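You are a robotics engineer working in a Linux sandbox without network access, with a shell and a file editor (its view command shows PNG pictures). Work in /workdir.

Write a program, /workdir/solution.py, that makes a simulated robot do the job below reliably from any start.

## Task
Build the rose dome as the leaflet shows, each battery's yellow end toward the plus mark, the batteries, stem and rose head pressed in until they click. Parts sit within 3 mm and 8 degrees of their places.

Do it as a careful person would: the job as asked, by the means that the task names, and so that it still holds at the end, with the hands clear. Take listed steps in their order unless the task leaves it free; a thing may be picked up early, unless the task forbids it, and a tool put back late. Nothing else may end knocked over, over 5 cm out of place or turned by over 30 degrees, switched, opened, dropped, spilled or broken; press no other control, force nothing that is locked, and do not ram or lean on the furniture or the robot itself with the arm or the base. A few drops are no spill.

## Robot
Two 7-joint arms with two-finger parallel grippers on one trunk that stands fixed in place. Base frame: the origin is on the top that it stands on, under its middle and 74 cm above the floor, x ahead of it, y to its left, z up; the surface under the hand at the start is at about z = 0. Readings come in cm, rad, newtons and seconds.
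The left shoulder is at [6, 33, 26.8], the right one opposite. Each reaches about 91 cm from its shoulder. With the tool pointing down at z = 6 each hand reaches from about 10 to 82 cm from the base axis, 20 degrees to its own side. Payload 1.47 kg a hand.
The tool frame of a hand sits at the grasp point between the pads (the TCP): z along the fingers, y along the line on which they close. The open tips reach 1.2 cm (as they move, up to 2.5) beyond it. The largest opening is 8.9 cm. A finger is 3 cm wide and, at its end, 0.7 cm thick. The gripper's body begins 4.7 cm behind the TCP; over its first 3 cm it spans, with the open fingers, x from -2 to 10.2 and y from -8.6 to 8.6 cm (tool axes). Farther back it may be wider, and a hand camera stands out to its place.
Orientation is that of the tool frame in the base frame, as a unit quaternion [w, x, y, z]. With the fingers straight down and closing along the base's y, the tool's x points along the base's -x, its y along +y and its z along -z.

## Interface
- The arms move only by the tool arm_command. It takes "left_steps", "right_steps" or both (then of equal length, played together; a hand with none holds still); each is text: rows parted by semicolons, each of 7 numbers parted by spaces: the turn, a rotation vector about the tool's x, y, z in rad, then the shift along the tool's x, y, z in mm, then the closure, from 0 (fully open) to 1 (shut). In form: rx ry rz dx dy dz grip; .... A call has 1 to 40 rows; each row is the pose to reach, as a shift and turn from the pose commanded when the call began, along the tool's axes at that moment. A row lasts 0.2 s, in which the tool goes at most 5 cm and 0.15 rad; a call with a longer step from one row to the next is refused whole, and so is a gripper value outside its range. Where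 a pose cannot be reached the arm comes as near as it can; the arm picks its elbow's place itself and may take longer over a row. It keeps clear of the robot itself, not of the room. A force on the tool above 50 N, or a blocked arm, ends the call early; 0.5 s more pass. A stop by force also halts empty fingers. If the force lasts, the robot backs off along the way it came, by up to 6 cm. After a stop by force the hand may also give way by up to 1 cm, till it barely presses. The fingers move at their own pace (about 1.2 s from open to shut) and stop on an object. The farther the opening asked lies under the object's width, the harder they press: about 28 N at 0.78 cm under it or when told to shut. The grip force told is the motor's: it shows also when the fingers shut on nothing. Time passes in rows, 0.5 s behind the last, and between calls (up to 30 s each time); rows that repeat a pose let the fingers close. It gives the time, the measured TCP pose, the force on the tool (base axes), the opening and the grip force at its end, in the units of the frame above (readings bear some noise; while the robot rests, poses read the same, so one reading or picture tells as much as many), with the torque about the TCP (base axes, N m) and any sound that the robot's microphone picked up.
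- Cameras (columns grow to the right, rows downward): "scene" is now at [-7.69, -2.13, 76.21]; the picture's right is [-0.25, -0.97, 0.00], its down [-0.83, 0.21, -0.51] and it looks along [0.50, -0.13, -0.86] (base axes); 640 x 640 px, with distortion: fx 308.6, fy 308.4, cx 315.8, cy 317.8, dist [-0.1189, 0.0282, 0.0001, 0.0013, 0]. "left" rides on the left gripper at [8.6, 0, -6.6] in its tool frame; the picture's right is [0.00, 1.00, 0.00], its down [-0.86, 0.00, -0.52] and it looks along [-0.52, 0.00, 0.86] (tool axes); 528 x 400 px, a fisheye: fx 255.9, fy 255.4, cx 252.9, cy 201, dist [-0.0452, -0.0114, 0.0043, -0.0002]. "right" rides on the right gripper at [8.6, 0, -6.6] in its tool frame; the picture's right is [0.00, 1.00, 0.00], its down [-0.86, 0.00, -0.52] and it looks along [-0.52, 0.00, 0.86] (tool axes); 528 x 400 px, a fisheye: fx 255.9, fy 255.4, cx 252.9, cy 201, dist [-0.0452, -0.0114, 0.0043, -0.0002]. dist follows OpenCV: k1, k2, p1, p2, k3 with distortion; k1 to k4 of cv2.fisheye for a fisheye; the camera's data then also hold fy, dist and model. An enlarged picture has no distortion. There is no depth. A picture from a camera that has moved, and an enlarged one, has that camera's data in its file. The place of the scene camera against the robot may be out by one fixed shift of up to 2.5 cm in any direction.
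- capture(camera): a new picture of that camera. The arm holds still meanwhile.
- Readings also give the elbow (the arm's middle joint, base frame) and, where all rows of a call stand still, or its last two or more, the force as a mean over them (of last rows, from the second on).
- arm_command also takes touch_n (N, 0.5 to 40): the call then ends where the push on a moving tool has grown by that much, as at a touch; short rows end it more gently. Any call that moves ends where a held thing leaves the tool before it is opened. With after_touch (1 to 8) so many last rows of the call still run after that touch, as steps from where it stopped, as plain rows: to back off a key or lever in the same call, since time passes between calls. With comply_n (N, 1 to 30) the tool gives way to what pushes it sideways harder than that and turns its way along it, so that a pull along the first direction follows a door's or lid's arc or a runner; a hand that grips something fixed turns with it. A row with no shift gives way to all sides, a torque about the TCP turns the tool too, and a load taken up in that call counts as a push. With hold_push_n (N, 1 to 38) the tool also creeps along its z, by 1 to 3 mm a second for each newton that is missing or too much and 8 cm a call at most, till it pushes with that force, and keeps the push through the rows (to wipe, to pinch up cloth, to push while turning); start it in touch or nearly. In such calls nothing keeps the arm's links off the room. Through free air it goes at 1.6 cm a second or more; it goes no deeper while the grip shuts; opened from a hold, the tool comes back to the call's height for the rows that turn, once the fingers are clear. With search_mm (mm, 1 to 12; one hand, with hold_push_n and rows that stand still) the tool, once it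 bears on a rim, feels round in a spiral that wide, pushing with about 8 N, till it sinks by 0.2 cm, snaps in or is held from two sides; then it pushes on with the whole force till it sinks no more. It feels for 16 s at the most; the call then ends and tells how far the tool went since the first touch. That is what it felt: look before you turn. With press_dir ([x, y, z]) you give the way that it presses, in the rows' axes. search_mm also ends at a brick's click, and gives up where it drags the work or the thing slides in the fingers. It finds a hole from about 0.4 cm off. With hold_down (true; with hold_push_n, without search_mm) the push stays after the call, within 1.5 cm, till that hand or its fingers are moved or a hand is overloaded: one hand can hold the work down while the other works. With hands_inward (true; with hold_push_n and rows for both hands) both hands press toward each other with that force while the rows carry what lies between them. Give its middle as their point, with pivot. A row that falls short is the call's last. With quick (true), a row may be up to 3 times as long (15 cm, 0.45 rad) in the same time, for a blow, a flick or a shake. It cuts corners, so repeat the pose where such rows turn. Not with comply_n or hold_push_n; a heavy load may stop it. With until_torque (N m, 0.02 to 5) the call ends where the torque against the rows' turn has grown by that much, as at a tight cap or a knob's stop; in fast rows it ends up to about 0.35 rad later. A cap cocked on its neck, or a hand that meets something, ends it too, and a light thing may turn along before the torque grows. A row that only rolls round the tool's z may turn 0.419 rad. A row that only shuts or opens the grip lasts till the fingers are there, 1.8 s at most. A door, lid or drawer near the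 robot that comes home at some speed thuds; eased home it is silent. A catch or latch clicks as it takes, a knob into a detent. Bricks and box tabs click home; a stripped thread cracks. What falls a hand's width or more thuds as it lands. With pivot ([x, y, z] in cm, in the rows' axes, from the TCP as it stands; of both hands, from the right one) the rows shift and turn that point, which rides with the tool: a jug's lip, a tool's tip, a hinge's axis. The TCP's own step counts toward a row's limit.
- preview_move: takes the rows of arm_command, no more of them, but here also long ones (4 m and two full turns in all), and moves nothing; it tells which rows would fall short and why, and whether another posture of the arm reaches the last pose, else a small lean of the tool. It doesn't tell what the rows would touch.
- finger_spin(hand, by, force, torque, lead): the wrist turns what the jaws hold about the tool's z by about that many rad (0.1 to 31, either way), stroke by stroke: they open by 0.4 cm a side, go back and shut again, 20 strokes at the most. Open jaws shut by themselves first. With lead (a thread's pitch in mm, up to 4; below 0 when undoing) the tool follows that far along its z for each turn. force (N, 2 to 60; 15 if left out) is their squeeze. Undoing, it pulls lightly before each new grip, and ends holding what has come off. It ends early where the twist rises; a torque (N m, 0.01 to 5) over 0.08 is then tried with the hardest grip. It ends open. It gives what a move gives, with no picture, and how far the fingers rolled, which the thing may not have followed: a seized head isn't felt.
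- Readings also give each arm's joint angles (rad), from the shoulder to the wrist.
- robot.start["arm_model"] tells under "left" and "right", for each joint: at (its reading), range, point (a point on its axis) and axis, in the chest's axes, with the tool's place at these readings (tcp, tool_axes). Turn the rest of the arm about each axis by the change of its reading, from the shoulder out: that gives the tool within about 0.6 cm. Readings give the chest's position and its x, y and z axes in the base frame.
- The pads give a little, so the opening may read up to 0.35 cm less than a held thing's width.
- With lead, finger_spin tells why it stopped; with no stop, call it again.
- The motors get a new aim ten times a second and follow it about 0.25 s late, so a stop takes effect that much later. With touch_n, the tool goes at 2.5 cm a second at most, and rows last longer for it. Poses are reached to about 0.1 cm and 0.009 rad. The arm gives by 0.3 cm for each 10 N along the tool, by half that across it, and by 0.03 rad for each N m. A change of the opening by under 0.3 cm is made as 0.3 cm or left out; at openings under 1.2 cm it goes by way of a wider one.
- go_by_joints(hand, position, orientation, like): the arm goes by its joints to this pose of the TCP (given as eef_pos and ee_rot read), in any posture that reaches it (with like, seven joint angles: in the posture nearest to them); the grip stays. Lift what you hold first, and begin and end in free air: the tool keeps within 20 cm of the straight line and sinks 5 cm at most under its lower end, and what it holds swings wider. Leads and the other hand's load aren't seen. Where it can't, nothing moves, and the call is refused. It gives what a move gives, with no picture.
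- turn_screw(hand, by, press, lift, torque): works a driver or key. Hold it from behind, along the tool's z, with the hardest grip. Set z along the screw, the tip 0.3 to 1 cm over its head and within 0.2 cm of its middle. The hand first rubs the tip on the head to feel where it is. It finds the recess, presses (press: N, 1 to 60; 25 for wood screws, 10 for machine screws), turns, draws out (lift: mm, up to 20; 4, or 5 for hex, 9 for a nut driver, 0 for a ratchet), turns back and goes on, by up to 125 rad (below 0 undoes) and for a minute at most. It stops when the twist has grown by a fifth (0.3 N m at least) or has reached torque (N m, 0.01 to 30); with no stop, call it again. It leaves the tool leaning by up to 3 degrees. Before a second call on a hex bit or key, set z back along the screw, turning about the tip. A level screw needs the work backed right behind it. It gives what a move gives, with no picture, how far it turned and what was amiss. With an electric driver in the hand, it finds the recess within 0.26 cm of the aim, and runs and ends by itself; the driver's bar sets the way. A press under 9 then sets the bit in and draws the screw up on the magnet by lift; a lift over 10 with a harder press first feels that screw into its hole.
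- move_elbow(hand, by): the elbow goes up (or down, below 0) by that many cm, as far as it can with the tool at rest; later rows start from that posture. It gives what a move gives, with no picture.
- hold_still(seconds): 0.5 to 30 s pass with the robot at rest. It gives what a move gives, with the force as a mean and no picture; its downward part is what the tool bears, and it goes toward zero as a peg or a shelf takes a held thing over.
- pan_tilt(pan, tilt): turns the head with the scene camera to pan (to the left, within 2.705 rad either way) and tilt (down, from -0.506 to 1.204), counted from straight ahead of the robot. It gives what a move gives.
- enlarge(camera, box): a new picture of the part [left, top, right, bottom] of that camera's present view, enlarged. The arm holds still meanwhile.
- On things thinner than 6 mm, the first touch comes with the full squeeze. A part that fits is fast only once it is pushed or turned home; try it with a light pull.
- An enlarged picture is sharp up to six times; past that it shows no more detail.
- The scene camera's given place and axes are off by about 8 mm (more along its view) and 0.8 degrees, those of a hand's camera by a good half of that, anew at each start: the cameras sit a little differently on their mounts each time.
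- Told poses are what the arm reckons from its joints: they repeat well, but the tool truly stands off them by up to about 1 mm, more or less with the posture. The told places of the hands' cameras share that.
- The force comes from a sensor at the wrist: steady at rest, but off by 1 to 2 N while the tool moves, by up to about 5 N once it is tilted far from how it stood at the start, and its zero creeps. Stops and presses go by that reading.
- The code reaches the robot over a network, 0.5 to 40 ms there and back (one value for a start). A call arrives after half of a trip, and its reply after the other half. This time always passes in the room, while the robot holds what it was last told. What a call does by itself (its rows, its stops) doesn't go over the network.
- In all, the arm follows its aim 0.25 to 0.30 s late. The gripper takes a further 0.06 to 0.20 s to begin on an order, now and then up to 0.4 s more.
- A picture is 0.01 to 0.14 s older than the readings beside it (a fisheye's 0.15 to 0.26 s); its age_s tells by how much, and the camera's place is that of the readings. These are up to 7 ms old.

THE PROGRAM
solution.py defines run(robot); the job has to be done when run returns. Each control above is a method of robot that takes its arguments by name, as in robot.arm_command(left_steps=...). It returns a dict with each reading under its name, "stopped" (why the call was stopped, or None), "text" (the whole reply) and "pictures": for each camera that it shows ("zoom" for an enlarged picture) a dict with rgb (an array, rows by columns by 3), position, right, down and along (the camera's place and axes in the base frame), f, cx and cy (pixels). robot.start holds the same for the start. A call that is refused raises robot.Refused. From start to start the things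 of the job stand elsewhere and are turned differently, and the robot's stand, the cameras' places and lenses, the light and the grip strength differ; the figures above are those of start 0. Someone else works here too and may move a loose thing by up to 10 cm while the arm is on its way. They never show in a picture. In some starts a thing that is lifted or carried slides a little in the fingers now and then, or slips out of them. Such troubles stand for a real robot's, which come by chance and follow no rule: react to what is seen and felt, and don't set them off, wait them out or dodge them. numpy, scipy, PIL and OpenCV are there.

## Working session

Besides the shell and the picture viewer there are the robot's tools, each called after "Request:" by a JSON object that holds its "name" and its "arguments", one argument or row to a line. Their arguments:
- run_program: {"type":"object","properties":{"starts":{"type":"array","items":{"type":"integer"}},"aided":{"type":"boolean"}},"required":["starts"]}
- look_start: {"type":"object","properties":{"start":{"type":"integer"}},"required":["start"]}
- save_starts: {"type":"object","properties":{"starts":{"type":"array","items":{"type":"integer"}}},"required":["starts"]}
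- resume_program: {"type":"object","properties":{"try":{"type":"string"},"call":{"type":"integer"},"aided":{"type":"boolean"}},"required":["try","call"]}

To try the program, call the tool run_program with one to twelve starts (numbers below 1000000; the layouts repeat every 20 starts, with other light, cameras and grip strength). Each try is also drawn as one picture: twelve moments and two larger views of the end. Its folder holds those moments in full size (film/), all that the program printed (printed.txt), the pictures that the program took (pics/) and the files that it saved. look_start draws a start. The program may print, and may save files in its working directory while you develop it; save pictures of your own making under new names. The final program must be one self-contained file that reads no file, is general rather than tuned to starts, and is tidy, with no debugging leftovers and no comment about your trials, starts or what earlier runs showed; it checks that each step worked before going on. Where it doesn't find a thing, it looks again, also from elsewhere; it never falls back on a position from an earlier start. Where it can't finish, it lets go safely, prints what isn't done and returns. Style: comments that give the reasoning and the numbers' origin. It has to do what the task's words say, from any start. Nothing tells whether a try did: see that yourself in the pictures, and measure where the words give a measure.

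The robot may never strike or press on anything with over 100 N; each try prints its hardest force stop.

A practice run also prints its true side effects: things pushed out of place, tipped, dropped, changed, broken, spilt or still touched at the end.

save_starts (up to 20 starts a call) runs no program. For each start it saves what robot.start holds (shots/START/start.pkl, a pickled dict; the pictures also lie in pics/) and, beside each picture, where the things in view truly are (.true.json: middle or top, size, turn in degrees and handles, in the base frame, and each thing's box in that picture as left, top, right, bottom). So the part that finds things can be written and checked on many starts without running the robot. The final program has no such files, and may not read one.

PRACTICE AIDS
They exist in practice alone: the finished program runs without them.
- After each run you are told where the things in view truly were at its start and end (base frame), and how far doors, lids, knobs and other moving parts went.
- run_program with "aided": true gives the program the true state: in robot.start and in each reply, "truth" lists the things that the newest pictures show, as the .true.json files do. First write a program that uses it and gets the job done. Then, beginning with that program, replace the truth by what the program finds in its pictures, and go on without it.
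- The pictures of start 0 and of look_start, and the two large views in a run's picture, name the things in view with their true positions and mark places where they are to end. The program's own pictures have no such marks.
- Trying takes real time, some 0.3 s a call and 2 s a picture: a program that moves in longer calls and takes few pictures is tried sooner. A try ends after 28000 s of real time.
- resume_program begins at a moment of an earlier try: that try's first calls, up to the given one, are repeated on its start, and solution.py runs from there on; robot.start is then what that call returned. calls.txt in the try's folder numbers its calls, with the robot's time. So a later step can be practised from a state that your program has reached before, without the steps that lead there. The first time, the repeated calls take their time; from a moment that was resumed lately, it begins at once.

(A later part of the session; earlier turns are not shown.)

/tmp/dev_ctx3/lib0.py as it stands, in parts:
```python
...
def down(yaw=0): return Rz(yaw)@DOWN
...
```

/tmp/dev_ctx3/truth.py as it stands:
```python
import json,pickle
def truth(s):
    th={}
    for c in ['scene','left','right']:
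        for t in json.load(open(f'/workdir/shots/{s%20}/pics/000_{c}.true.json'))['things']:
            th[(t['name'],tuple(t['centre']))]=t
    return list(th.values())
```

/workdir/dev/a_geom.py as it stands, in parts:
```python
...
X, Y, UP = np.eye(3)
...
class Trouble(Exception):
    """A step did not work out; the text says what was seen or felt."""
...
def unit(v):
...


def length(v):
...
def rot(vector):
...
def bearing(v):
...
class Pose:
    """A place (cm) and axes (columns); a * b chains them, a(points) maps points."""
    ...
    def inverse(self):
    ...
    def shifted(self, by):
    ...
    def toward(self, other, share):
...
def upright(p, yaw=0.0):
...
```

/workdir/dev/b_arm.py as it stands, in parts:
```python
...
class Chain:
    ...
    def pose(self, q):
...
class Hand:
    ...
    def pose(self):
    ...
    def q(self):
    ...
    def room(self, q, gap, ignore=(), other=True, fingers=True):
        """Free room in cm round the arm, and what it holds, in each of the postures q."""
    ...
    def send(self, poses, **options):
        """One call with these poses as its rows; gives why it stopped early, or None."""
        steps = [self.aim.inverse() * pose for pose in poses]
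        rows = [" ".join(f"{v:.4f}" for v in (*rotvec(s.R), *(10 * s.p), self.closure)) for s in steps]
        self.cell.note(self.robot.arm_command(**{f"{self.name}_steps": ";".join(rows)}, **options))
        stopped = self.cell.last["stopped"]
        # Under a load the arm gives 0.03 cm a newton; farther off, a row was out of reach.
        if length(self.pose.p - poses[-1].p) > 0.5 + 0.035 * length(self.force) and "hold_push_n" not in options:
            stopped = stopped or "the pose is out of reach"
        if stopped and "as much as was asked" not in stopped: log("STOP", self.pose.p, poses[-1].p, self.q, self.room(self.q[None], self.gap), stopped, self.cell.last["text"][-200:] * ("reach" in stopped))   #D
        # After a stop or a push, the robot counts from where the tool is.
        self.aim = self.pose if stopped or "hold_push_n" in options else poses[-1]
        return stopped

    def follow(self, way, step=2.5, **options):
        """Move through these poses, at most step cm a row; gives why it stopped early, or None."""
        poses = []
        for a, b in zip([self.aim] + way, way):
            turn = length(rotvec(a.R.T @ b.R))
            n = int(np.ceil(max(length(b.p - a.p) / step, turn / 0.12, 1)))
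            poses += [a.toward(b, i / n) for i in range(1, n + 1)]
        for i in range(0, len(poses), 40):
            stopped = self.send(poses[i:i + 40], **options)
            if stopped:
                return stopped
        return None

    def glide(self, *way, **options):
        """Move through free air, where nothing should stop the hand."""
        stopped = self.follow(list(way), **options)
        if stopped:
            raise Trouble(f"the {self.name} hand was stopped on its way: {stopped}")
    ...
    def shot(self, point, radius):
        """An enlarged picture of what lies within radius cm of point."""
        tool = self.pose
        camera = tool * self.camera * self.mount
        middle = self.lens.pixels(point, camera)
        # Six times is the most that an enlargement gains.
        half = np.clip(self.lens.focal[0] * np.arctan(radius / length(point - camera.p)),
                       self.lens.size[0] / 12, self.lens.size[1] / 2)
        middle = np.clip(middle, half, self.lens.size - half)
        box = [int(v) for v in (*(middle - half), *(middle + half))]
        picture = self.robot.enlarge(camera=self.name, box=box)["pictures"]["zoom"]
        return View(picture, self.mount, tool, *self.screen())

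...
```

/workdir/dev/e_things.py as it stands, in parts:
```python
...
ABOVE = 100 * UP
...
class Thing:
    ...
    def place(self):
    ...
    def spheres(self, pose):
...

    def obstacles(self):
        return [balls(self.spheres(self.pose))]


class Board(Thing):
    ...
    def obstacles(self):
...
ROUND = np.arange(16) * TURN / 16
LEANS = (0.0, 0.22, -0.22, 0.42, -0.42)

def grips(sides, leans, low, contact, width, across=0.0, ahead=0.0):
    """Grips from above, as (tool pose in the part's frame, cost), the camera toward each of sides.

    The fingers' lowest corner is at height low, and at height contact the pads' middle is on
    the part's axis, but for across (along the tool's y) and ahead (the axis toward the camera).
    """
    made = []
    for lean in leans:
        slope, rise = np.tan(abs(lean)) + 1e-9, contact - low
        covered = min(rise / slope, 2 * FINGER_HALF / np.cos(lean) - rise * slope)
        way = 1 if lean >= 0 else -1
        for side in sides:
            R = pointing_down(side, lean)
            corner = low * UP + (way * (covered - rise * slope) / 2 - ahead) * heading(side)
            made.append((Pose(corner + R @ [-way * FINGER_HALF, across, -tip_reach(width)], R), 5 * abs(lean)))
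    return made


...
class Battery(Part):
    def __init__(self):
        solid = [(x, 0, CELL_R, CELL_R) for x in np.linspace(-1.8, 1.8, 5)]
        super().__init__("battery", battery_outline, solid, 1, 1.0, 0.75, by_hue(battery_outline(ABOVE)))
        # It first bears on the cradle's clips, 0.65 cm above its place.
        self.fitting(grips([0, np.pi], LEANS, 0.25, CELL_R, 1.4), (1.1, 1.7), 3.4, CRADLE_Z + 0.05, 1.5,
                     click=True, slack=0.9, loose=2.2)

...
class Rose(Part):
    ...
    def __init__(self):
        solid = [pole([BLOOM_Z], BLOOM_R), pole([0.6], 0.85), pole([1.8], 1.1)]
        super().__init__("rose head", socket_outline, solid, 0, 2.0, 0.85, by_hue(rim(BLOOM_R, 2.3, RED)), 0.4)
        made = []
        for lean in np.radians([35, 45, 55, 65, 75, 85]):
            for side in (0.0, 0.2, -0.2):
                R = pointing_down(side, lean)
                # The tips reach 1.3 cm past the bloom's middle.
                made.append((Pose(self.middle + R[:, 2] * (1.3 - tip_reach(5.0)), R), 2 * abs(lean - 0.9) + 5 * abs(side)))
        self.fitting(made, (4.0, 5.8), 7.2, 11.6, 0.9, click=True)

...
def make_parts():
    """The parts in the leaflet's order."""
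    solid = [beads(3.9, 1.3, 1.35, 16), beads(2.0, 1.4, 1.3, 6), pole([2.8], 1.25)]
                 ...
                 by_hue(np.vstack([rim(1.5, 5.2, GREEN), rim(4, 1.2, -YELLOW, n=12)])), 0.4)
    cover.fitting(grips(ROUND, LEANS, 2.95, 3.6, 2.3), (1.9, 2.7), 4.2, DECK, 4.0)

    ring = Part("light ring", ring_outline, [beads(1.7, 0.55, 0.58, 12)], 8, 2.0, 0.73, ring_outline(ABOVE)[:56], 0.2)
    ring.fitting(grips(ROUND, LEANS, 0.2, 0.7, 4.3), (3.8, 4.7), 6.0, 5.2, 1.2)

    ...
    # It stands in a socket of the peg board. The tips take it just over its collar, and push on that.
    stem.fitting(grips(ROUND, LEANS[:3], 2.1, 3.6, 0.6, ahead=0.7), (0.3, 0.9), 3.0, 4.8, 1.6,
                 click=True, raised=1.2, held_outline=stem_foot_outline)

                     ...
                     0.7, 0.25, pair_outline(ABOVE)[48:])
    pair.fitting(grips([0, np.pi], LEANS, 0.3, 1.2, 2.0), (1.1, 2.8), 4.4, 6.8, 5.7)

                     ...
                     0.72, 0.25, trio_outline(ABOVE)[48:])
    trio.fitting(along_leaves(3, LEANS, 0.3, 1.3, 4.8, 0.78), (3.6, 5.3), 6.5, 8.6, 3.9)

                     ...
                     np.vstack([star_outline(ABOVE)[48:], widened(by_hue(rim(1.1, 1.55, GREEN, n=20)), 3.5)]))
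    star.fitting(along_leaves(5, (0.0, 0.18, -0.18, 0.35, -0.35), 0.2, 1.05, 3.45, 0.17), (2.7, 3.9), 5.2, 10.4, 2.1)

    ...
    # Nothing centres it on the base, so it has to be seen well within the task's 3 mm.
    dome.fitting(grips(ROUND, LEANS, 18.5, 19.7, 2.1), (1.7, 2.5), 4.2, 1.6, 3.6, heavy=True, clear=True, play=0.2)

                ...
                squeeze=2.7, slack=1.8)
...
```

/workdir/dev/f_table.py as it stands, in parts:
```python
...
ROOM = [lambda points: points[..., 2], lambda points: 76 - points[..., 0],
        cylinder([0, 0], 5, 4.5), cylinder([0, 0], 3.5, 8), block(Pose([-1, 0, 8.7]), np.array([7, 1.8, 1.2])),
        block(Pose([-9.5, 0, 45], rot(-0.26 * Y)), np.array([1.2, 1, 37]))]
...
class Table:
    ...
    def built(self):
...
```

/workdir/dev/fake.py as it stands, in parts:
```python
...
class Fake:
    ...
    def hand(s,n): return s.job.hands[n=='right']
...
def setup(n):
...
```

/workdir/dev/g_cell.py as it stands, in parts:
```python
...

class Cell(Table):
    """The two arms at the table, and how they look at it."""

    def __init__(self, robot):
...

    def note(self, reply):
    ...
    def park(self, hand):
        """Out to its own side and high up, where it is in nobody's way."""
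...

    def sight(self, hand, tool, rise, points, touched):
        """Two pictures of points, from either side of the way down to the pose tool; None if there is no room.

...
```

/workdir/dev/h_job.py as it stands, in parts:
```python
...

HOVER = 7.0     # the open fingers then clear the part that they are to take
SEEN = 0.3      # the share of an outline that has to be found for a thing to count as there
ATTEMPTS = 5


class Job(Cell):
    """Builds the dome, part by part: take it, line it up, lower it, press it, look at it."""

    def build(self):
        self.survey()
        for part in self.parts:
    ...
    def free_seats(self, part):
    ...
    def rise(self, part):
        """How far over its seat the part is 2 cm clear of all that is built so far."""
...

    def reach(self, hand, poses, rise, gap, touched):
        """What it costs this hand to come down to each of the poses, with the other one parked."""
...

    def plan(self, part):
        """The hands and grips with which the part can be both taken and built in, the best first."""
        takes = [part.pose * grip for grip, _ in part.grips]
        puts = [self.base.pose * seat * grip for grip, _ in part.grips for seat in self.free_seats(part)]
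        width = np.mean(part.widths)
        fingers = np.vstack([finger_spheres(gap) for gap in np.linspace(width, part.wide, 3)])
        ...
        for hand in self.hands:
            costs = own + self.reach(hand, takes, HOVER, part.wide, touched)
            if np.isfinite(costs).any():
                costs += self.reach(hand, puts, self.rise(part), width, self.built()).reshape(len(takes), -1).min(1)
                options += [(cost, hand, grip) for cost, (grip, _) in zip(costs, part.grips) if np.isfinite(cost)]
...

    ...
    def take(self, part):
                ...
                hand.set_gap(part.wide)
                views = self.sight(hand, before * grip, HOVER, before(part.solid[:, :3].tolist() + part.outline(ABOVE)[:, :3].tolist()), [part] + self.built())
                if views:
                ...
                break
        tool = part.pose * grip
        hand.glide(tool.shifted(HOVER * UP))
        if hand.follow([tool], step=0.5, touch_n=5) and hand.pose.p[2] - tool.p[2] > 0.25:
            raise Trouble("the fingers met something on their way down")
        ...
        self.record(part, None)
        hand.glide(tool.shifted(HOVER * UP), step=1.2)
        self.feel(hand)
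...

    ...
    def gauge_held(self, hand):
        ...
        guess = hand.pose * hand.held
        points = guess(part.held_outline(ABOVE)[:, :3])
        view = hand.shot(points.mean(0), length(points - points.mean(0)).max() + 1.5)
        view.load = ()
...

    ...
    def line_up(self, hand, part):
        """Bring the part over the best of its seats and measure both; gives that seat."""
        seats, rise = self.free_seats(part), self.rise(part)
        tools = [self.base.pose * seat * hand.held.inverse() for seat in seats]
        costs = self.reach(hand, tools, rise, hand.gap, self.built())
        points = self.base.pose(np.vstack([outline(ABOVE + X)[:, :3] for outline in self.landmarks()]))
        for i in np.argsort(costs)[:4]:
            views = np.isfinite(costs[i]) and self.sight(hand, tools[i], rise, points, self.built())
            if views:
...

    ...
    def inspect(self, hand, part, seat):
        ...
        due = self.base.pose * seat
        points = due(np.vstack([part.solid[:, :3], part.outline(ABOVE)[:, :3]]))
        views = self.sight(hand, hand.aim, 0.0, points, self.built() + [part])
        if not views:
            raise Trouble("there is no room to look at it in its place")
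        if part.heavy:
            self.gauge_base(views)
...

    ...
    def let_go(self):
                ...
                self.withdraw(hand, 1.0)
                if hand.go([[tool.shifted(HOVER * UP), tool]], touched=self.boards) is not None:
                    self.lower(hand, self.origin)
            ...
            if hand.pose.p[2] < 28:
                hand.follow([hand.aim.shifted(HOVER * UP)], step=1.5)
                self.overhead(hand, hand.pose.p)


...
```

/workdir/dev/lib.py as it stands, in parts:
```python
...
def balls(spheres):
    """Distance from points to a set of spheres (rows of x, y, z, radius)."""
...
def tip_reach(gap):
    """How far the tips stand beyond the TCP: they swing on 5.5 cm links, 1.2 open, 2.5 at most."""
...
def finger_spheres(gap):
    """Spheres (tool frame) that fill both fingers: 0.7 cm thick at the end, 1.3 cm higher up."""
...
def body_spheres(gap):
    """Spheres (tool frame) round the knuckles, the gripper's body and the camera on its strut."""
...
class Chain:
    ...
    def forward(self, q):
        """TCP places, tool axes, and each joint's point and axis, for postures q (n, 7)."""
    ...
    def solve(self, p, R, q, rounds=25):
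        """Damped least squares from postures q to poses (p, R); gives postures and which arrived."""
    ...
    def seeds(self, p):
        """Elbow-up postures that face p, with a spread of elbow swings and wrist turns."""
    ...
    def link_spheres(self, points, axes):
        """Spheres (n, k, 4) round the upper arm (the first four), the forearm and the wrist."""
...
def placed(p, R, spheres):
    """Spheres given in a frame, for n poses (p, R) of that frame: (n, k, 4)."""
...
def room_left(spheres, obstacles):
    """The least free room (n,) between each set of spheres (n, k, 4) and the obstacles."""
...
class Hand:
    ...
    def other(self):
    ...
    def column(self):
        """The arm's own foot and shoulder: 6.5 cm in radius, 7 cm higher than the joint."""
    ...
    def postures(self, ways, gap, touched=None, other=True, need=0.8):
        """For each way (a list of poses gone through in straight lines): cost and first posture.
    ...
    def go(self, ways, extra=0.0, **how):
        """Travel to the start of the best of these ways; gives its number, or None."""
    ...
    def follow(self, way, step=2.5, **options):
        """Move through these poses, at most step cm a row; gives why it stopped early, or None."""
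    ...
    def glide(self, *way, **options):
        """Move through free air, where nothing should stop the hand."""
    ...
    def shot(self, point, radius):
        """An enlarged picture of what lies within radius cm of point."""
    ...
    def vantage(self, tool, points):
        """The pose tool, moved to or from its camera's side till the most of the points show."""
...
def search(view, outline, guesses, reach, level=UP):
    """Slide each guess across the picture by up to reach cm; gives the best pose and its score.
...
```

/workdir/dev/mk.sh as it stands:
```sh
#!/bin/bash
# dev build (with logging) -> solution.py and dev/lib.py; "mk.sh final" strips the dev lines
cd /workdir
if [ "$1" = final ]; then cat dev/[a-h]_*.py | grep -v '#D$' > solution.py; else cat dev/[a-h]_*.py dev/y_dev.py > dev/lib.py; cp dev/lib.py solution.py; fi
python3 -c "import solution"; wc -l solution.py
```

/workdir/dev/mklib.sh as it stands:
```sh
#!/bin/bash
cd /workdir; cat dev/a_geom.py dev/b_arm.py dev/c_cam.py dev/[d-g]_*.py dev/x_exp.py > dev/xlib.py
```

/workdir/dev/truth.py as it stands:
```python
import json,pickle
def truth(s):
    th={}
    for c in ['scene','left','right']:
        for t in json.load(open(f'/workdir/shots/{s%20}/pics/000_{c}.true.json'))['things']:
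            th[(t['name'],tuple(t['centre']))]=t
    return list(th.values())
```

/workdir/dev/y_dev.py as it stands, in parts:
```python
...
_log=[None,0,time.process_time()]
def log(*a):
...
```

View /tmp/m.png

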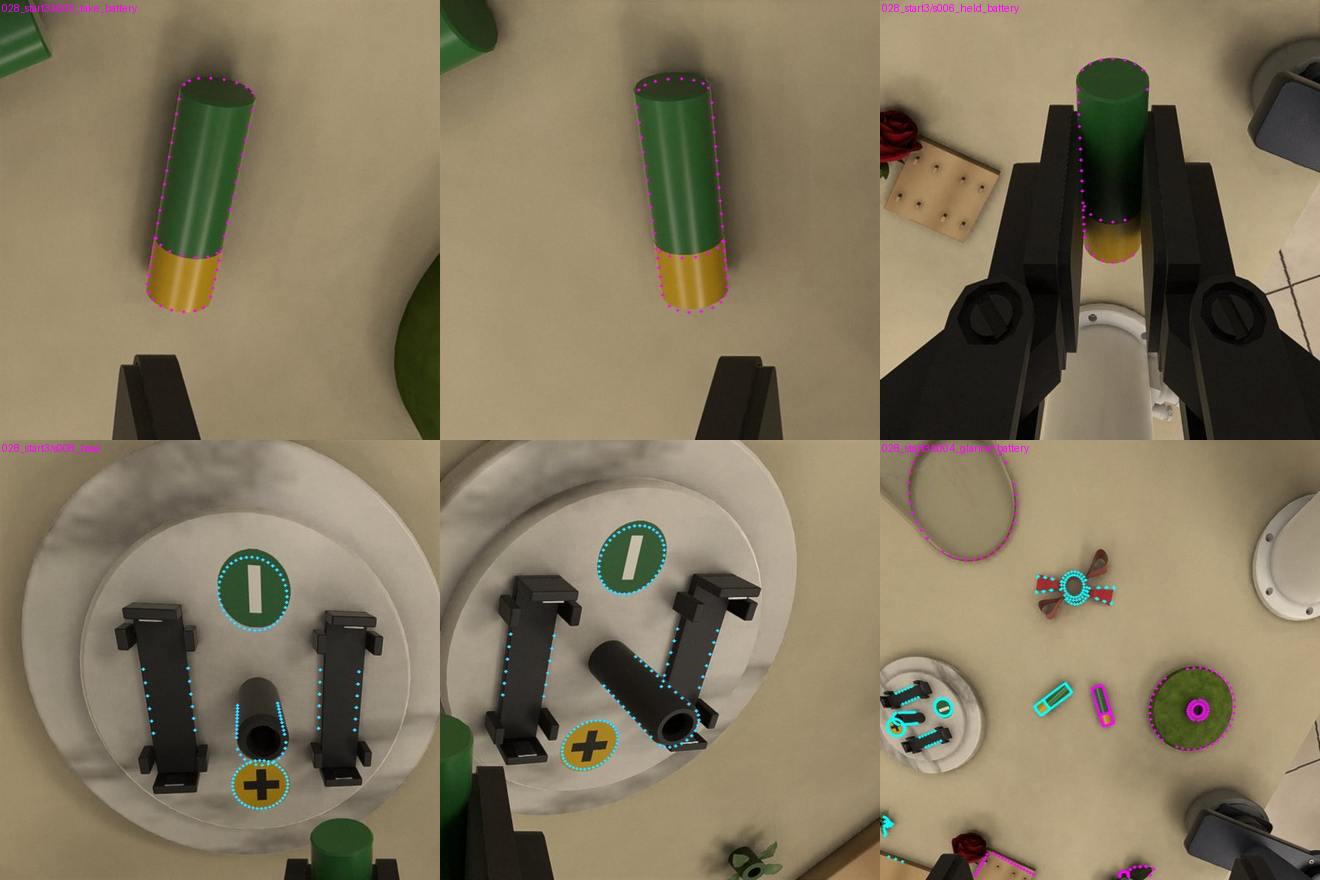

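```bash
cd /workdir; cat > dev/ed.py <<'E'
def sub(f,a,b):
    f='/workdir/dev/'+f; s=open(f).read(); assert s.count(a)==1,(f,s.count(a),a); open(f,'w').write(s.replace(a,b))
def cut(f,a,b,new):
    f='/workdir/dev/'+f; s=open(f).read(); i=s.index(a); j=s.index(b,i+1) if b else len(s); open(f,'w').write(s[:i]+new+s[j:])
E
python3 - <<'E'
import sys; sys.path.insert(0,'dev'); from ed import *
cut('b_arm.py','        # Under a load the arm gives','        # After a stop or a push','''        if stopped and "as much as was asked" not in stopped: log("STOP", self.pose.p, poses[-1].p, self.q, self.room(self.q[None], self.gap), stopped)   #D
''')
sub('b_arm.py','''            if stopped:
                return stopped
        return None
''','''            if stopped:
                return stopped
            if length(self.pose.p - self.aim.p) > 0.6:
                log("SHORT", self.pose.p, self.aim.p, self.q, self.room(self.q[None], self.gap), self.force, self.cell.last["text"][:300])   #D
                self.aim = self.pose   # the robot has given up the pose that it could not reach
                return "the pose is out of reach"
        return None
''')
sub('b_arm.py','''        tool = self.pose
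        camera''','''        # A picture is up to 0.26 s older than its readings, so the arm has to have come to rest.
        self.cell.note(self.robot.hold_still(seconds=0.5))
        tool = self.pose
        camera''')
E
dev/mk.sh; export OMP_NUM_THREADS=1; cat > /tmp/t.py <<'E'
import sys; sys.path.insert(0,'/workdir/dev')
from fake import *
lib._log[0]=open('/dev/null','w')
for n,name in ((0,'battery'),(6,'battery'),(10,'leaf pair'),(15,'leaf pair'),(14,'sepal star'),(4,'moss cover'),(6,'moss cover'),(18,'rose head'),(18,'leaf pair'),(1,'leaf trio')):
    r,j=setup(n); j.blind=False
    for p in j.parts:
        if p.name==name: print(n,name,p.place,np.degrees(p.pose.yaw).round(), [(t.name,t.place.round(1)) for t in j.things if t is not p and t.pose and length((t.place-p.place)[:2])<(16 if t is j.dome or t in j.boards else 10)])
E
python3 /tmp/t.py
```

```text
1894 solution.py
0 battery [ 20.9 -14.4   0. ] 47.0 []
0 battery [9.6 3.4 0. ] 90.0 [('rose head', array([14.5, -5. ,  2.2]))]
6 battery [18.6 18.3  0. ] 172.0 [('rest', array([23.3,  9.5,  0. ])), ('rose head', array([19. , 23.4,  2.2]))]
6 battery [31.1  7.8  0. ] 121.0 [('rest', array([23.3,  9.5,  0. ]))]
10 leaf pair [57.6 51.3  0. ] -13.0 [('peg board', array([43.8, 45.5,  0. ])), ('rose head', array([56.6, 45.6,  2.2]))]
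15 leaf pair [17.3 29.5  0. ] -88.0 [('rest', array([28.3, 19.5,  0. ]))]
14 sepal star [15.7 37.   0. ] -115.0 [('rest', array([22.6, 27.9,  0. ]))]
4 moss cover [  3.2 -21.6   0. ] 0.0 []
6 moss cover [  7.9 -17.4   0. ] -66.0 []
18 rose head [32.31 30.2   1.94] -75.0 [('peg board', array([43.8, 35.5,  0. ])), ('rest', array([28.7, 24.6,  0. ])), ('leaf pair', array([39.6, 26.9,  1. ]))]
18 leaf pair [39.6 26.9  1. ] 136.0 [('peg board', array([43.8, 35.5,  0. ])), ('rest', array([28.7, 24.6,  0. ])), ('rose head', array([32.3, 30.2,  1.9]))]
1 leaf trio [34.37 46.93 -0.2 ] -14.0 [('peg board', array([43.8, 35.5,  0. ]))]
```

Request:
{"name": "run_program", "arguments": {
  "starts": [3]
}}

```text
start 3: the program crashed; ended at 579 s after 470 calls; force stops 0; side effects: rd rose is still touched; picture: runs/029_start3/film.png
truly, at the start (base frame, cm): marble dome base middle [42.8, 1.6, 3.2], turned 41.0 degrees; moss cover middle [11.3, -12.4, 2.0], turned 71.0 degrees; light ring middle [64.5, 31.7, 0.6], turned 3.0 degrees; large leaf pair middle [9.4, 13.4, 0.9], turned 48.0 degrees; small leaf trio middle [33.8, 56.5, 0.9], turned 41.0 degrees; sepal star middle [45.1, 18.6, 0.6], turned -162.0 degrees; clear dome middle [45.4, -23.5, 10.4], turned 5.0 degrees; satin bow middle [30.3, -19.8, 1.4], turned 59.0 degrees; battery middle [22.0, -8.4, 0.7], turned 127.0 degrees; battery middle [28.2, -7.0, 0.7], turned 64.0 degrees; rose stem middle [47.8, 44.0, 5.1], turned -90.0 degrees; silk rose head middle [31.9, 17.7, 2.2], turned 167.0 degrees; battery rest middle [26.5, 21.2, 0.6], turned -95.0 degrees; leaflet middle [68.2, -4.4, 13.3], turned -90.0 degrees; peg board middle [43.8, 35.5, 1.4], turned -90.0 degrees
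truly, at the end (base frame, cm): marble dome base middle [42.7, 1.6, 3.2], turned 41.0 degrees; moss cover middle [42.7, 1.6, 4.4], turned 154.0 degrees; light ring middle [42.8, 1.6, 5.8], turned -139.0 degrees; large leaf pair middle [42.7, 1.6, 7.8], turned 40.0 degrees; small leaf trio middle [42.8, 1.0, 9.5], turned -79.0 degrees; sepal star middle [42.9, 1.7, 11.0], turned 38.0 degrees; clear dome middle [45.4, -23.5, 10.4], turned 5.0 degrees; satin bow middle [30.3, -19.8, 1.4], turned 59.0 degrees; battery middle [44.6, -0.6, 3.4], turned 41.0 degrees; battery middle [40.8, 3.8, 3.5], turned 41.0 degrees; rose stem middle [42.7, 1.6, 8.7], turned 176.0 degrees; silk rose head middle [32.1, 15.8, 32.1], turned 152.0 degrees; battery rest middle [26.4, 21.2, 0.6], turned -95.0 degrees; peg board middle [43.8, 35.5, 1.4], turned -90.0 degrees
solution.py:1688: RuntimeWarning: Mean of empty slice.
  view = hand.shot(points.mean(0), length(points - points.mean(0)).max() + 1.5)
  ret = um.true_divide(
Traceback (most recent call last):
  File "solution.py", line 1857, in run
    job.build()
    ~~~~~~~~~^^
  File "solution.py", line 1579, in build
    self.build_in(part)
    ~~~~~~~~~~~~~^^^^^^
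  File "solution.py", line 1594, in build_in
    seat = self.put_in(hand, part)
  File "solution.py", line 1796, in put_in
    self.gauge_held(hand)
    ~~~~~~~~~~~~~~~^^^^^^
  File "solution.py", line 1688, in gauge_held
    view = hand.shot(points.mean(0), length(points - points.mean(0)).max() + 1.5)
                                     ~~~~~~~~~~~~~~~~~~~~~~~~~~~~~~~~~~~^^
ValueError: zero-size array to reduction operation maximum which has no identity
```

```bash
cd /workdir; grep -v "^  \[\|^plan\|^things" runs/029_start3/log.txt | cut -c1-200
```

```text
glance base right [42.77  1.37  0.  ] missing []
mount right [-0.57 -0.03 -0.18] [0. 0. 0.] [42.81  1.73 -0.01] 40.6 [0.01 0.02 0.01 0.02 0.01 0.01]
glance base left [42.81  1.73  0.  ] missing []
mount left [ 0.06 -0.11  0.31] [-0.  0.  0.] [42.72  1.66 -0.01] 40.4 [0.01 0.04 0.03 0.01 0.02 0.02]
===== battery 103.7
glance battery left [21.92 -8.41  0.  ] missing []
gauge [21.87 -8.35 -0.12] moved [-0.05  0.06 -0.12] yaw 127.2 tilt 0.0 score 0.78
closed 1.43 27.7 off [-0.02  0.01  0.02] F [-0.1  0.2  0.2]
held [-0.01  0.02  0.01] [-0.01 -0.01 -0.19] score 0.86 gap 1.43
glance base left [42.72  1.66  0.  ] missing []
base [42.75  1.67 -0.04] moved [ 0.03  0.01 -0.04] yaw 40.3 score 0.81 top [-0. -0.  0.] 0.81
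held [0.1 0.  0. ] [-0.02  0.3   0.33] score 0.81 gap 1.43
lowered [0.05 0.03 0.65] F [ 1.  -0.5 -0.8] M [-0.15, -0.02, -0.03] 1.43
  press [45.1  -0.83  5.95] [-0.8  0.9  2.9] 1.43
  press [45.09 -0.82  5.94] [0.  1.  6.3] 1.43
  press [45.09 -0.82  5.91] [-0.7  1.5  7.5] 1.43
  press [45.06 -0.8   5.78] [0.1 0.7 8.6] 1.43
  press [45.06 -0.8   5.78] [-0.2  1.  10.6] 1.43
  press [45.05 -0.8   5.78] [ 0.6  0.8 13.4] 1.43
  press [45.04 -0.78  5.49] [ 1.4 -1.6 10.2] 1.43
HEARD snap
  press [45.02 -0.75  5.35] [ 2.  -1.1 11.2] 1.43
inspect [-0.01  0.06 -0.02] turn 0.0 score 0.60
===== battery 161.5
glance battery left [28.17 -6.91  0.  ] missing ['rest']
gauge [28.14 -6.86 -0.11] moved [-0.03  0.05 -0.11] yaw 63.6 tilt 0.0 score 0.74
closed 1.43 27.9 off [-0.05 -0.02  0.01] F [0.1 0.3 0.2]
held [-0.17  0.11  0.  ] [ 0.01 -0.48  0.2 ] score 0.81 gap 1.43
glance base left [42.75  1.67  0.  ] missing []
base [42.71  1.69  0.01] moved [-0.03  0.02  0.01] yaw 40.3 score 0.78 top [-0. -0.  0.] 0.78
held [0.15 0.11 0.  ] [0.01 0.41 0.56] score 0.77 gap 1.43
lowered [0.06 0.06 0.5 ] F [ 0.3 -0.1 -0.5] M [0.04, 0.01, -0.02] 1.43
  press [40.7   4.16  5.89] [2.  1.5 1.9] 1.43
  press [40.69  4.17  5.88] [1.2 0.9 5.6] 1.43
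  press [40.69  4.17  5.87] [2.3 1.4 6.8] 1.43
  press [40.67  4.18  5.77] [1.9 0.6 8.7] 1.43
  press [40.67  4.19  5.77] [ 1.4  1.2 10.2] 1.43
  press [40.66  4.19  5.76] [-0.2  0.9 14. ] 1.43
  press [40.65  4.22  5.46] [ 3.7 -2.2 10. ] 1.43
HEARD snap
  press [40.62  4.22  5.32] [ 3.3 -1.5 11.6] 1.43
inspect [ 0.    0.05 -0.11] turn 1.0 score 0.67
===== moss cover 218.9
glance moss cover left [ 11.24 -12.61   0.  ] missing []
gauge [ 11.26 -12.33  -0.12] moved [ 0.02  0.28 -0.12] yaw 0.0 tilt 0.0 score 0.57
closed 2.35 28.1 off [0.04 0.   0.03] F [-0.4  0.5  0.6]
held [-0.15  0.07  0.02] [-0.37  0.42  0.  ] score 0.85 gap 2.35
glance base left [42.71  1.69  0.  ] missing ['sepal star']
base [42.61  1.65  0.  ] moved [-0.1  -0.04  0.  ] yaw 40.6 score 0.86 top [ 0. -0.  0.] 0.86
held [ 0.02 -0.06  0.01] [-0.1  -0.24  0.  ] score 0.77 gap 2.35
lowered [-0.    0.03 -0.02] F [-0.3  0.4  0.1] M [-0.08, -0.03, -0.02] 2.32
inspect [ 0.02  0.   -0.05] turn 0.0 score 0.70
===== light ring 270.6
glance light ring left [64.45 31.87  0.  ] missing []
gauge [64.45 31.72 -0.04] moved [-0.   -0.15 -0.04] yaw -41.6 tilt 0.0 score 0.98
closed 4.24 27.9 off [ 0.03 -0.03  0.02] F [-0.2  0.4  0.4]
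held [-0.13 -0.   -0.01] [ 0.18 -0.2  -0.03] score 0.67 gap 4.24
glance base left [42.61  1.65  0.  ] missing []
base [42.64  1.68 -0.03] moved [ 0.03  0.02 -0.03] yaw 40.6 score 0.68 top [-0.03  0.02  0.  ] 0.96
held [ 0.02  0.11 -0.01] [-0.08  0.03 -0.07] score 0.82 gap 4.24
lowered [ 0.1  -0.04 -0.02] F [-0.1  0.   2.1] M [-0.01, -0.02, -0.01] 4.24
inspect [ 0.09 -0.04 -0.01] turn 0.2 score 1.00
===== stem 318.7
glance stem left [47.69 44.37  1.2 ] missing []
gauge [47.71 44.03  1.13] moved [ 0.02 -0.34 -0.07] yaw 0.0 tilt 0.0 score 0.97
closed 0.57 27.4 off [-0.02 -0.01  0.04] F [-0.2  0.1  0.3]
held [-0.16 -0.02 -0.  ] [ 0.04  0.29 -0.  ] score 0.57 gap 0.57
glance base left [42.61  1.7   0.  ] missing []
base [42.62  1.69 -0.07] moved [ 0.01 -0.01 -0.07] yaw 40.6 score 0.63 top [-0.03  0.01  0.01] 0.91
held [0.03 0.01 0.  ] [-0.01 -0.34  0.  ] score 0.44 gap 0.57
lowered [ 0.03 -0.01  0.08] F [-0.5  0.3  0.7] M [0.0, -0.02, -0.01] 0.57
  press [42.22  2.17  9.42] [-0.1 -0.2  2.9] 0.57
  press [42.22  2.17  9.41] [-1.3  1.6  7. ] 0.57
  press [42.22  2.18  9.41] [-1.7  0.7  8.2] 0.57
  press [42.21  2.18  9.41] [-1.6  1.8 11.5] 0.57
  press [42.19  2.19  9.4 ] [-0.6  1.1 14.1] 0.57
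  press [42.18  2.19  9.39] [-1.3  0.7 17.2] 0.57
  press [42.18  2.19  9.39] [-2.2  1.3 19.5] 0.57
  press [42.16  2.2   9.38] [-1.7  1.5 22. ] 0.57
HEARD snap
  press [42.15  2.25  9.32] [-2.8  2.7 24.5] 0.57
inspect [ 0.   -0.02 -0.26] turn 0.0 score 0.71
===== leaf pair 375.7
glance leaf pair right [ 9.42 13.59  0.  ] missing []
gauge [ 9.45 13.53 -0.03] moved [ 0.03 -0.06 -0.03] yaw 48.9 tilt 0.0 score 0.62
closed 2.27 28.0 off [-0.01 -0.    0.04] F [-0.4 -0.9  0.1]
held [-0.01 -0.    0.01] [0.33 1.   2.28] score 0.59 gap 2.27
glance base right [42.59  1.7   0.  ] missing []
base [42.69  1.7  -0.25] moved [ 0.1   0.   -0.25] yaw 40.6 score 0.59 top [0.02 0.05 0.  ] 0.65
held [-0.03 -0.04  0.  ] [ 0.26 -0.24  0.64] score 0.59 gap 2.27
lowered [ 0.05 -0.02  0.18] F [-0.2 -0.2  0.8] M [0.14, -0.05, 0.0] 2.27
inspect [ 0.03 -0.03  0.21] turn 0.1 score 0.38
===== leaf trio 446.2
glance leaf trio left [33.39 56.22  0.  ] missing []
gauge [33.23 56.2  -0.08] moved [-0.16 -0.02 -0.08] yaw 41.0 tilt 0.0 score 0.68
closed 4.91 27.2 off [-0.05  0.04  0.  ] F [-0.2  0.1  0.5]
held [-0.1   0.05  0.  ] [0.16 0.2  0.94] score 0.62 gap 4.91
glance base left [42.71  1.74  0.  ] missing []
base [42.69  1.74 -0.23] moved [-0.02 -0.01 -0.23] yaw 40.6 score 0.48 top [-0.05  0.01  0.  ] 0.67
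held [-0.    0.15  0.  ] [-0.18 -0.11  0.12] score 0.66 gap 4.91
lowered [0.09 0.03 0.09] F [-0.6  1.1  0.9] M [-0.01, -0.04, 0.0] 4.91
inspect [ 0.02 -0.07  0.17] turn 0.3 score 0.41
===== sepal star 504.7
glance sepal star left [45.28 18.64  0.  ] missing ['base']
gauge [45.16 18.65 -0.18] moved [-0.12  0.01 -0.18] yaw 53.8 tilt 0.0 score 0.57
closed 3.43 27.9 off [ 0.05 -0.02  0.04] F [0.4 0.2 0.8]
held [-0.15  0.05  0.01] [-0.26 -0.23 -2.17] score 0.53 gap 3.43
glance base left [42.64  1.74  0.  ] missing []
base [42.66  1.72 -0.2 ] moved [ 0.03 -0.02 -0.2 ] yaw 40.6 score 0.38 top [-0.02 -0.02  0.01] 0.67
held [0.06 0.08 0.01] [-0.19 -0.02 -0.11] score 0.54 gap 3.43
lowered [-0.02 -0.02  0.02] F [-0.6  0.5  0.8] M [-0.01, -0.01, -0.01] 3.43
inspect [ 0.01 -0.07  0.07] turn 0.1 score 0.37
===== rose head 552.8
glance rose head left [31.85 16.87  2.5 ] missing ['base']
gauge [32.05 20.79  1.85] moved [-0.09 -0.13  0.42] yaw 85.4 tilt 84.7 score 1.00
closed 5.48 27.3 off [ 0.04 -0.04  0.01] F [-0.7  0.4  1. ]
```

```bash
cd /workdir; export OMP_NUM_THREADS=1; cat > /tmp/t.py <<'E'
import sys; sys.path.insert(0,'/workdir/dev')
from fake import *
lib._log[0]=open('/dev/null','w')
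def detail(j,h,pose,gap,touched,fingers=False):
    ch=h.chain; q=ch.seeds(pose.p); n=len(q); q,ok=ch.solve(np.tile(pose.p,(n,1)),np.tile(pose.R,(n,1,1)),q)
    if not ok.any(): return (-99,'ik')
    q=q[ok]; p,R,pts,ax=ch.forward(q); links=ch.link_spheres(pts,ax); tool=placed(p,R,np.vstack([body_spheres(gap)]+[finger_spheres(gap)]*fingers)); far=np.concatenate([links[:,5:],tool],1)
    cats={'upper':(length(far[:,2:,None,:3]-links[:,None,:3,:3])-far[:,2:,None,3]-6.5).min((1,2)),'own':room_left(far,[h.column()]),'othercol':room_left(np.concatenate([links,tool],1),[h.other.column()]),'mast':room_left(np.concatenate([links,tool],1),ROOM[2:]),'table':room_left(np.concatenate([links[:,1:],tool],1),ROOM[:2])}
    for t in j.things:
        if t.pose and t not in touched: cats[t.name]=room_left(np.concatenate([links,tool],1),t.obstacles())
    M=np.array(list(cats.values())); i=M.min(0).argmax(); return round(M[:,i].min(),1),list(cats)[M[:,i].argmin()]
for n,k in ((0,1),(15,5),(14,7),(4,2),(6,2),(12,10)):
    r,j=setup(n); j.blind=False; p=j.parts[k]; print(n,p.name,p.place)
    for h in j.hands:
        res=[]
        for g,_ in p.grips:
            T=p.pose*g; a=detail(j,h,T,p.wide-.6,[p]); b=detail(j,h,T.shifted(2*UP-5*T.axis),p.wide-.6,[],True); res.append((min(a[0],b[0]),a,b,round(float(np.arcsin(-g.R[2,0])),2),int(np.degrees(bearing(T.R[:,0])))))
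        print('  ',h.name,*[x[1:] for x in sorted(res,reverse=True)[:3]])
E
python3 /tmp/t.py
```

```text
0 battery [9.6 3.4 0. ]
   left ((0.4, 'mast'), (1.6, 'mast'), 0.22, 89) ((0.4, 'mast'), (1.6, 'mast'), -0.22, -90) ((-1.1, 'mast'), (1.0, 'mast'), -0.0, 89)
   right ((1.4, 'mast'), (2.2, 'mast'), 0.42, 89) ((1.4, 'mast'), (2.2, 'mast'), -0.42, -90) ((0.4, 'mast'), (1.6, 'mast'), 0.22, 89)
15 leaf pair [17.3 29.5  0. ]
   left ((-99, 'ik'), (-99, 'ik'), 0.42, 92) ((-99, 'ik'), (-99, 'ik'), 0.42, -88) ((-99, 'ik'), (-99, 'ik'), 0.22, 92)
   right ((0.2, 'othercol'), (1.9, 'othercol'), 0.42, -88) ((0.2, 'othercol'), (1.9, 'othercol'), -0.42, 92) ((-0.5, 'othercol'), (0.3, 'othercol'), 0.22, -88)
14 sepal star [15.7 37.   0. ]
   left ((-2.5, 'own'), (-99, 'ik'), -0.35, 119) ((-99, 'ik'), (1.5, 'own'), 0.35, 10) ((-99, 'ik'), (1.2, 'own'), 0.35, 47)
   right ((0.5, 'rose head'), (2.0, 'othercol'), 0.35, -25) ((-0.2, 'othercol'), (0.3, 'othercol'), 0.18, -25) ((-1.3, 'othercol'), (-0.8, 'othercol'), -0.35, 155)
4 moss cover [  3.2 -21.6   0. ]
   left ((2.8, 'othercol'), (4.4, 'mast'), 0.42, 90) ((2.8, 'othercol'), (4.0, 'othercol'), 0.42, 67) ((2.8, 'othercol'), (3.7, 'mast'), 0.42, 112)
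   right ((1.9, 'own'), (4.8, 'own'), 0.42, 112) ((1.8, 'own'), (4.8, 'own'), 0.42, 90) ((-1.0, 'own'), (0.4, 'own'), -0.42, -157)
6 moss cover [  7.9 -17.4   0. ]
   left ((6.5, 'table'), (6.3, 'moss cover'), 0.42, 46) ((5.2, 'othercol'), (6.0, 'othercol'), 0.22, 46) ((5.1, 'mast'), (6.3, 'moss cover'), 0.42, 69)
   right ((5.0, 'own'), (6.3, 'moss cover'), 0.42, 69) ((4.1, 'own'), (6.3, 'moss cover'), 0.42, 46) ((3.0, 'own'), (4.4, 'own'), -0.42, -133)
12 bow [ 18.9 -43.7   0. ]
   left ((-99, 'ik'), (-99, 'ik'), 0.42, 26) ((-99, 'ik'), (-99, 'ik'), 0.42, -153) ((-99, 'ik'), (-99, 'ik'), 0.22, 26)
   right ((2.9, 'own'), (4.2, 'own'), 0.42, 26) ((2.9, 'own'), (3.8, 'own'), -0.42, -153) ((-99, 'ik'), (1.2, 'own'), 0.22, 26)
```

```bash
cd /workdir; python3 - <<'E'
import sys; sys.path.insert(0,'dev'); from ed import *
cut('g_cell.py','    def sight(self',None,'''    def sight(self, hand, near, points, then=(), touched=None):
        """Two pictures of points, from either side of the pose near; None if there is no room.

        They are taken in a posture from which the hand can follow the poses then, so that the
        arm's own errors are the same in looking and in working. It ends at the first of those.
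        """
        self.park(hand.other)
        # Leaning more than this, the camera would look level, into the clutter of the room.
        near = near * Pose(R=rot(max(0, np.arcsin(-near.R[2, 0]) - 0.45) * Y))
        middle = points.mean(0)
        for back in (0, 3, 8, 15):
            start = near.shifted(back * unit(UP - near.axis))
            pairs = [(start * a, start * b) for a, b, _ in SIGHTS]
            pairs = [(hand.vantage(a, points), hand.vantage(b, points)) for a, b in pairs] + pairs
            ways = [[a, a.toward(b, 0.5), b, *(b.toward(pose, 0.5) for pose in then[:1]), *then] for a, b in pairs]
            chosen = hand.go(ways, [cost + plain for plain in (0, 3) for _, _, cost in SIGHTS], touched=touched)
            if chosen is not None:
                views = [hand.shot(middle, length(points - middle).max() + 1.2)]
                hand.glide(ways[chosen][2])
                views.append(hand.shot(middle, length(points - middle).max() + 1.2))
                if then:
                    hand.glide(then[0])
                return views
        return None

''')
sub('g_cell.py','''

class Cell(Table):''','''# Pairs of moves of the tool that give two views some 8 cm apart, with their costs; rolling needs the least room.
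SIGHTS = [(Pose(a * Y), Pose(b * Y), cost)
          for a, b, cost in ((-4.5, 4.5, 0), (4.5, -4.5, 0), (7, 0, 1.5), (-7, 0, 1.5), (-2.5, 2.5, 3))]
SIGHTS.append((Pose(R=rot(-0.4 * UP)), Pose(R=rot(0.4 * UP)), 4))


class Cell(Table):''')
sub('e_things.py','LEANS = (0.0, 0.22, -0.22, 0.42, -0.42)','LEANS = (0.0, 0.22, -0.22, 0.42, -0.42, 0.6, -0.6)')
sub('e_things.py','-tip_reach(width)], R), 5 * abs(lean)))','-tip_reach(width)], R),\n                         3 * abs(lean) + 8 * lean ** 2))')
sub('e_things.py','(0.0, 0.18, -0.18, 0.35, -0.35), 0.2, 1.05, 3.45, 0.17), (2.7, 3.9), 5.2','LEANS, 0.2, 1.05, 3.45, 0.17), (2.7, 3.9), 4.8')
sub('e_things.py','(1.1, 1.7), 3.4,','(1.1, 1.7), 2.7,')
sub('e_things.py','(1.9, 2.7), 4.2','(1.9, 2.7), 3.8')
sub('e_things.py','(3.8, 4.7), 6.0','(3.8, 4.7), 5.7')
sub('e_things.py','(0.3, 0.9), 3.0','(0.3, 0.9), 2.4')
sub('e_things.py','(1.1, 2.8), 4.4','(1.1, 2.8), 3.9')
sub('e_things.py','(3.6, 5.3), 6.5','(3.4, 5.3), 6.2')
sub('e_things.py','grips(ROUND, LEANS, 18.5, 19.7, 2.1), (1.7, 2.5), 4.2','grips(ROUND, LEANS[:5], 18.5, 19.7, 2.1), (1.7, 2.5), 4.0')
sub('e_things.py','(4.0, 5.8), 7.2','(4.0, 5.9), 7.0')
sub('e_things.py','''    def obstacles(self):
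        return [balls(self.spheres(self.pose))]
''','''    def extent(self, pose):
        """Points all over it, by which a picture is framed."""
        return pose(np.vstack([self.solid[:, :3] + self.solid[:, 3:] * way for way in (X, -X, Y, -Y)]))

    def obstacles(self):
        return [balls(self.spheres(self.pose))]
''')
f='h_job.py'
sub(f,'''HOVER = 7.0     # the open fingers then clear the part that they are to take
''','')
sub(f,'''ATTEMPTS = 5

''','''ATTEMPTS = 5


def approach(tool):
    """The way to a grip: from where the fingers clear the part, along them, then straight down."""
    return [tool.shifted(2 * UP - 5.2 * tool.axis), tool.shifted(2 * UP), tool]

''')
cut(f,'    def reach(self','    def plan(self','''    def reach(self, hand, ways, gap, touched):
        """What each of the ways costs this hand, with the other one parked."""
        keys = np.round([[*way[-1].p, *way[-1].R.ravel()] for way in ways], 2) + 0.0
        _, first, back = np.unique(keys, axis=0, return_index=True, return_inverse=True)
        return hand.postures([ways[i] for i in first], gap, touched, other=False)[0][back.ravel()]

''')
sub(f,'''        puts = [self.base.pose * seat * grip for grip, _ in part.grips for seat in self.free_seats(part)]
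''','''        seats, rise = [self.base.pose * seat for seat in self.free_seats(part)], self.rise(part) * UP
        puts = [[seat.shifted(rise) * grip, seat * grip] for grip, _ in part.grips for seat in seats]
''')
sub(f,'self.reach(hand, takes, HOVER, part.wide, touched)','self.reach(hand, [approach(take)[::2] for take in takes], part.wide, touched)')
sub(f,'self.reach(hand, puts, self.rise(part), width, self.built())','self.reach(hand, puts, width, self.built())')
sub(f,'''                views = self.sight(hand, before * grip, HOVER, before(part.solid[:, :3].tolist() + part.outline(ABOVE)[:, :3].tolist()), [part] + self.built())''','''                way = approach(before * grip)
                views = self.sight(hand, way[0], part.extent(before), way[::2], [part] + self.built())''')
sub(f,'''        tool = part.pose * grip
        hand.glide(tool.shifted(HOVER * UP))
        if hand.follow([tool], step=0.5, touch_n=5)''','''        hover, over, tool = approach(part.pose * grip)
        hand.glide(hover)
        if hand.follow([over, tool], step=0.5, touch_n=5)''')
sub(f,'hand.glide(tool.shifted(HOVER * UP), step=1.2)','hand.glide(over, hover, step=1.2)')
sub(f,'''        points = guess(part.held_outline(ABOVE)[:, :3])
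''','''        points = guess(part.held_outline(hand.held.inverse()(hand.camera.p))[:, :3])
''')
sub(f,'''        seats, rise = self.free_seats(part), self.rise(part)
        tools = [self.base.pose * seat * hand.held.inverse() for seat in seats]
        costs = self.reach(hand, tools, rise, hand.gap, self.built())
''','''        seats = self.free_seats(part)
        tools = [self.base.pose * seat * hand.held.inverse() for seat in seats]
        ways = [[tool.shifted(self.rise(part) * UP), tool] for tool in tools]
        costs = self.reach(hand, ways, hand.gap, self.built())
''')
sub(f,'self.sight(hand, tools[i], rise, points, self.built())','self.sight(hand, ways[i][0], points, ways[i], self.built())')
sub(f,'''        points = due(np.vstack([part.solid[:, :3], part.outline(ABOVE)[:, :3]]))
        views = self.sight(hand, hand.aim, 0.0, points, self.built() + [part])
        if not views:
            raise Trouble("there is no room to look at it in its place")
''','''        left = Pose(-due.p) * hand.aim
        sights = (self.sight(hand, upright(due.p, turn) * left, part.extent(due)) for turn in (0, 0.8, -0.8, 1.6, -1.6, np.pi))
        views = next(filter(None, sights), None)
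        if not views:
            raise Trouble("there is no room to look at it in its place")
''')
sub(f,'[[tool.shifted(HOVER * UP), tool]]','[[tool.shifted(6 * UP), tool]]')
sub(f,'hand.aim.shifted(HOVER * UP)','hand.aim.shifted(6 * UP)')
E
dev/mk.sh; export OMP_NUM_THREADS=1 OPENBLAS_NUM_THREADS=1; (python3 dev/fake.py 0 1 2 3 4 5 6 7 8 9 > /tmp/f0.txt 2>&1 &  python3 dev/fake.py 10 11 12 13 14 15 16 17 18 19 > /tmp/f1.txt 2>&1; wait); cat /tmp/f0.txt /tmp/f1.txt | cut -c1-250; cat > /tmp/costs.sh <<'E'
for n in $(seq 0 19); do grep -h plan /tmp/fake$n.txt | awk 'NR%2==0' | python3 -c "
import sys,re
for l in sys.stdin:
    m=re.search(r'\[\(([\d.]+)',l)
    if float(m.group(1))>4.5: print($n,l.strip()[:130])"; done; grep -c "STOP\|SHORT" /tmp/fake*.txt | grep -v ':0'
E
bash /tmp/costs.sh
```

```text
1907 solution.py
0 23s 115 160 l r l r l r r r l r r
1 20s 109 157 r r l r l r l l l l l
2 23s 105 157 l l l l l l l l r r l
3 22s 108 157 l l l l l r l l l r l
4 21s 88 147 l l [moss cover: there is no room to look at it closely] l l l l l l r r
5 23s 101 157 l l l l l r l r r r l
6 23s 77 133 [battery: no hand has room to take it and build it in] l [moss cover: there is no room to look at it closely] l l l l l r r r
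7 23s 92 157 l l l l l r r r r r r
8 24s 111 157 r r l r l l l r r r l
9 24s 119 157 l l l r l r l r l r r
10 19s 97 146 r r r r l [leaf pair: no hand has room to take it and build it in] l r l r l
11 21s 111 157 l l l r l l r r l r r
12 23s 97 157 r l l l l l l l r r r
13 21s 98 157 l l l l l r r l l r r
14 25s 117 161 l r r r l r l l r r l
15 22s 109 157 r r r r l r l l l r l
16 24s 97 157 r r l l l l l l l r r
17 24s 107 158 r r l l l l r l r r r
18 22s 106 158 l r r r l l l l l r l
19 23s 97 158 r r r r l l r r l l l
0 plan battery 4 [(5.8, 'r', 0.42), (7.5, 'r', 0.6), (8.0, 'r', -0.42)] room 0.81
1 plan leaf trio 15 [(8.2, 'l', 0.42), (8.3, 'l', -0.42), (8.8, 'l', -0.22)] room 0.28
6 plan leaf trio 49 [(6.3, 'l', 0.42), (6.7, 'l', -0.42), (6.9, 'l', 0.22)] room 0.46
7 plan leaf pair 18 [(5.1, 'r', 0.42), (5.3, 'r', -0.42), (5.5, 'r', -0.22)] room 0.49
9 plan bow 4 [(6.2, 'r', 0.42), (7.1, 'r', -0.42), (8.4, 'r', 0.6)] room 0.76
11 plan leaf pair 14 [(6.1, 'l', 0.22), (6.2, 'l', -0.22), (7.2, 'l', 0.42)] room 0.25
12 plan bow 4 [(6.5, 'r', 0.42), (7.2, 'r', -0.42), (7.6, 'r', -0.6)] room 0.76
14 plan sepal star 2 [(7.8, 'l', 0.42), (8.9, 'l', 0.6)] room 0.75
15 plan leaf pair 3 [(8.8, 'r', 0.6), (9.0, 'r', -0.6), (11.2, 'l', -0.6)] room 0.89
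18 plan leaf pair 24 [(9.5, 'l', 0.22), (9.5, 'l', -0.0), (9.6, 'l', -0.0)] room -0.02
18 plan rose head 2 [(14.1, 'l', 1.48), (14.2, 'l', 1.48)] room -0.04
```

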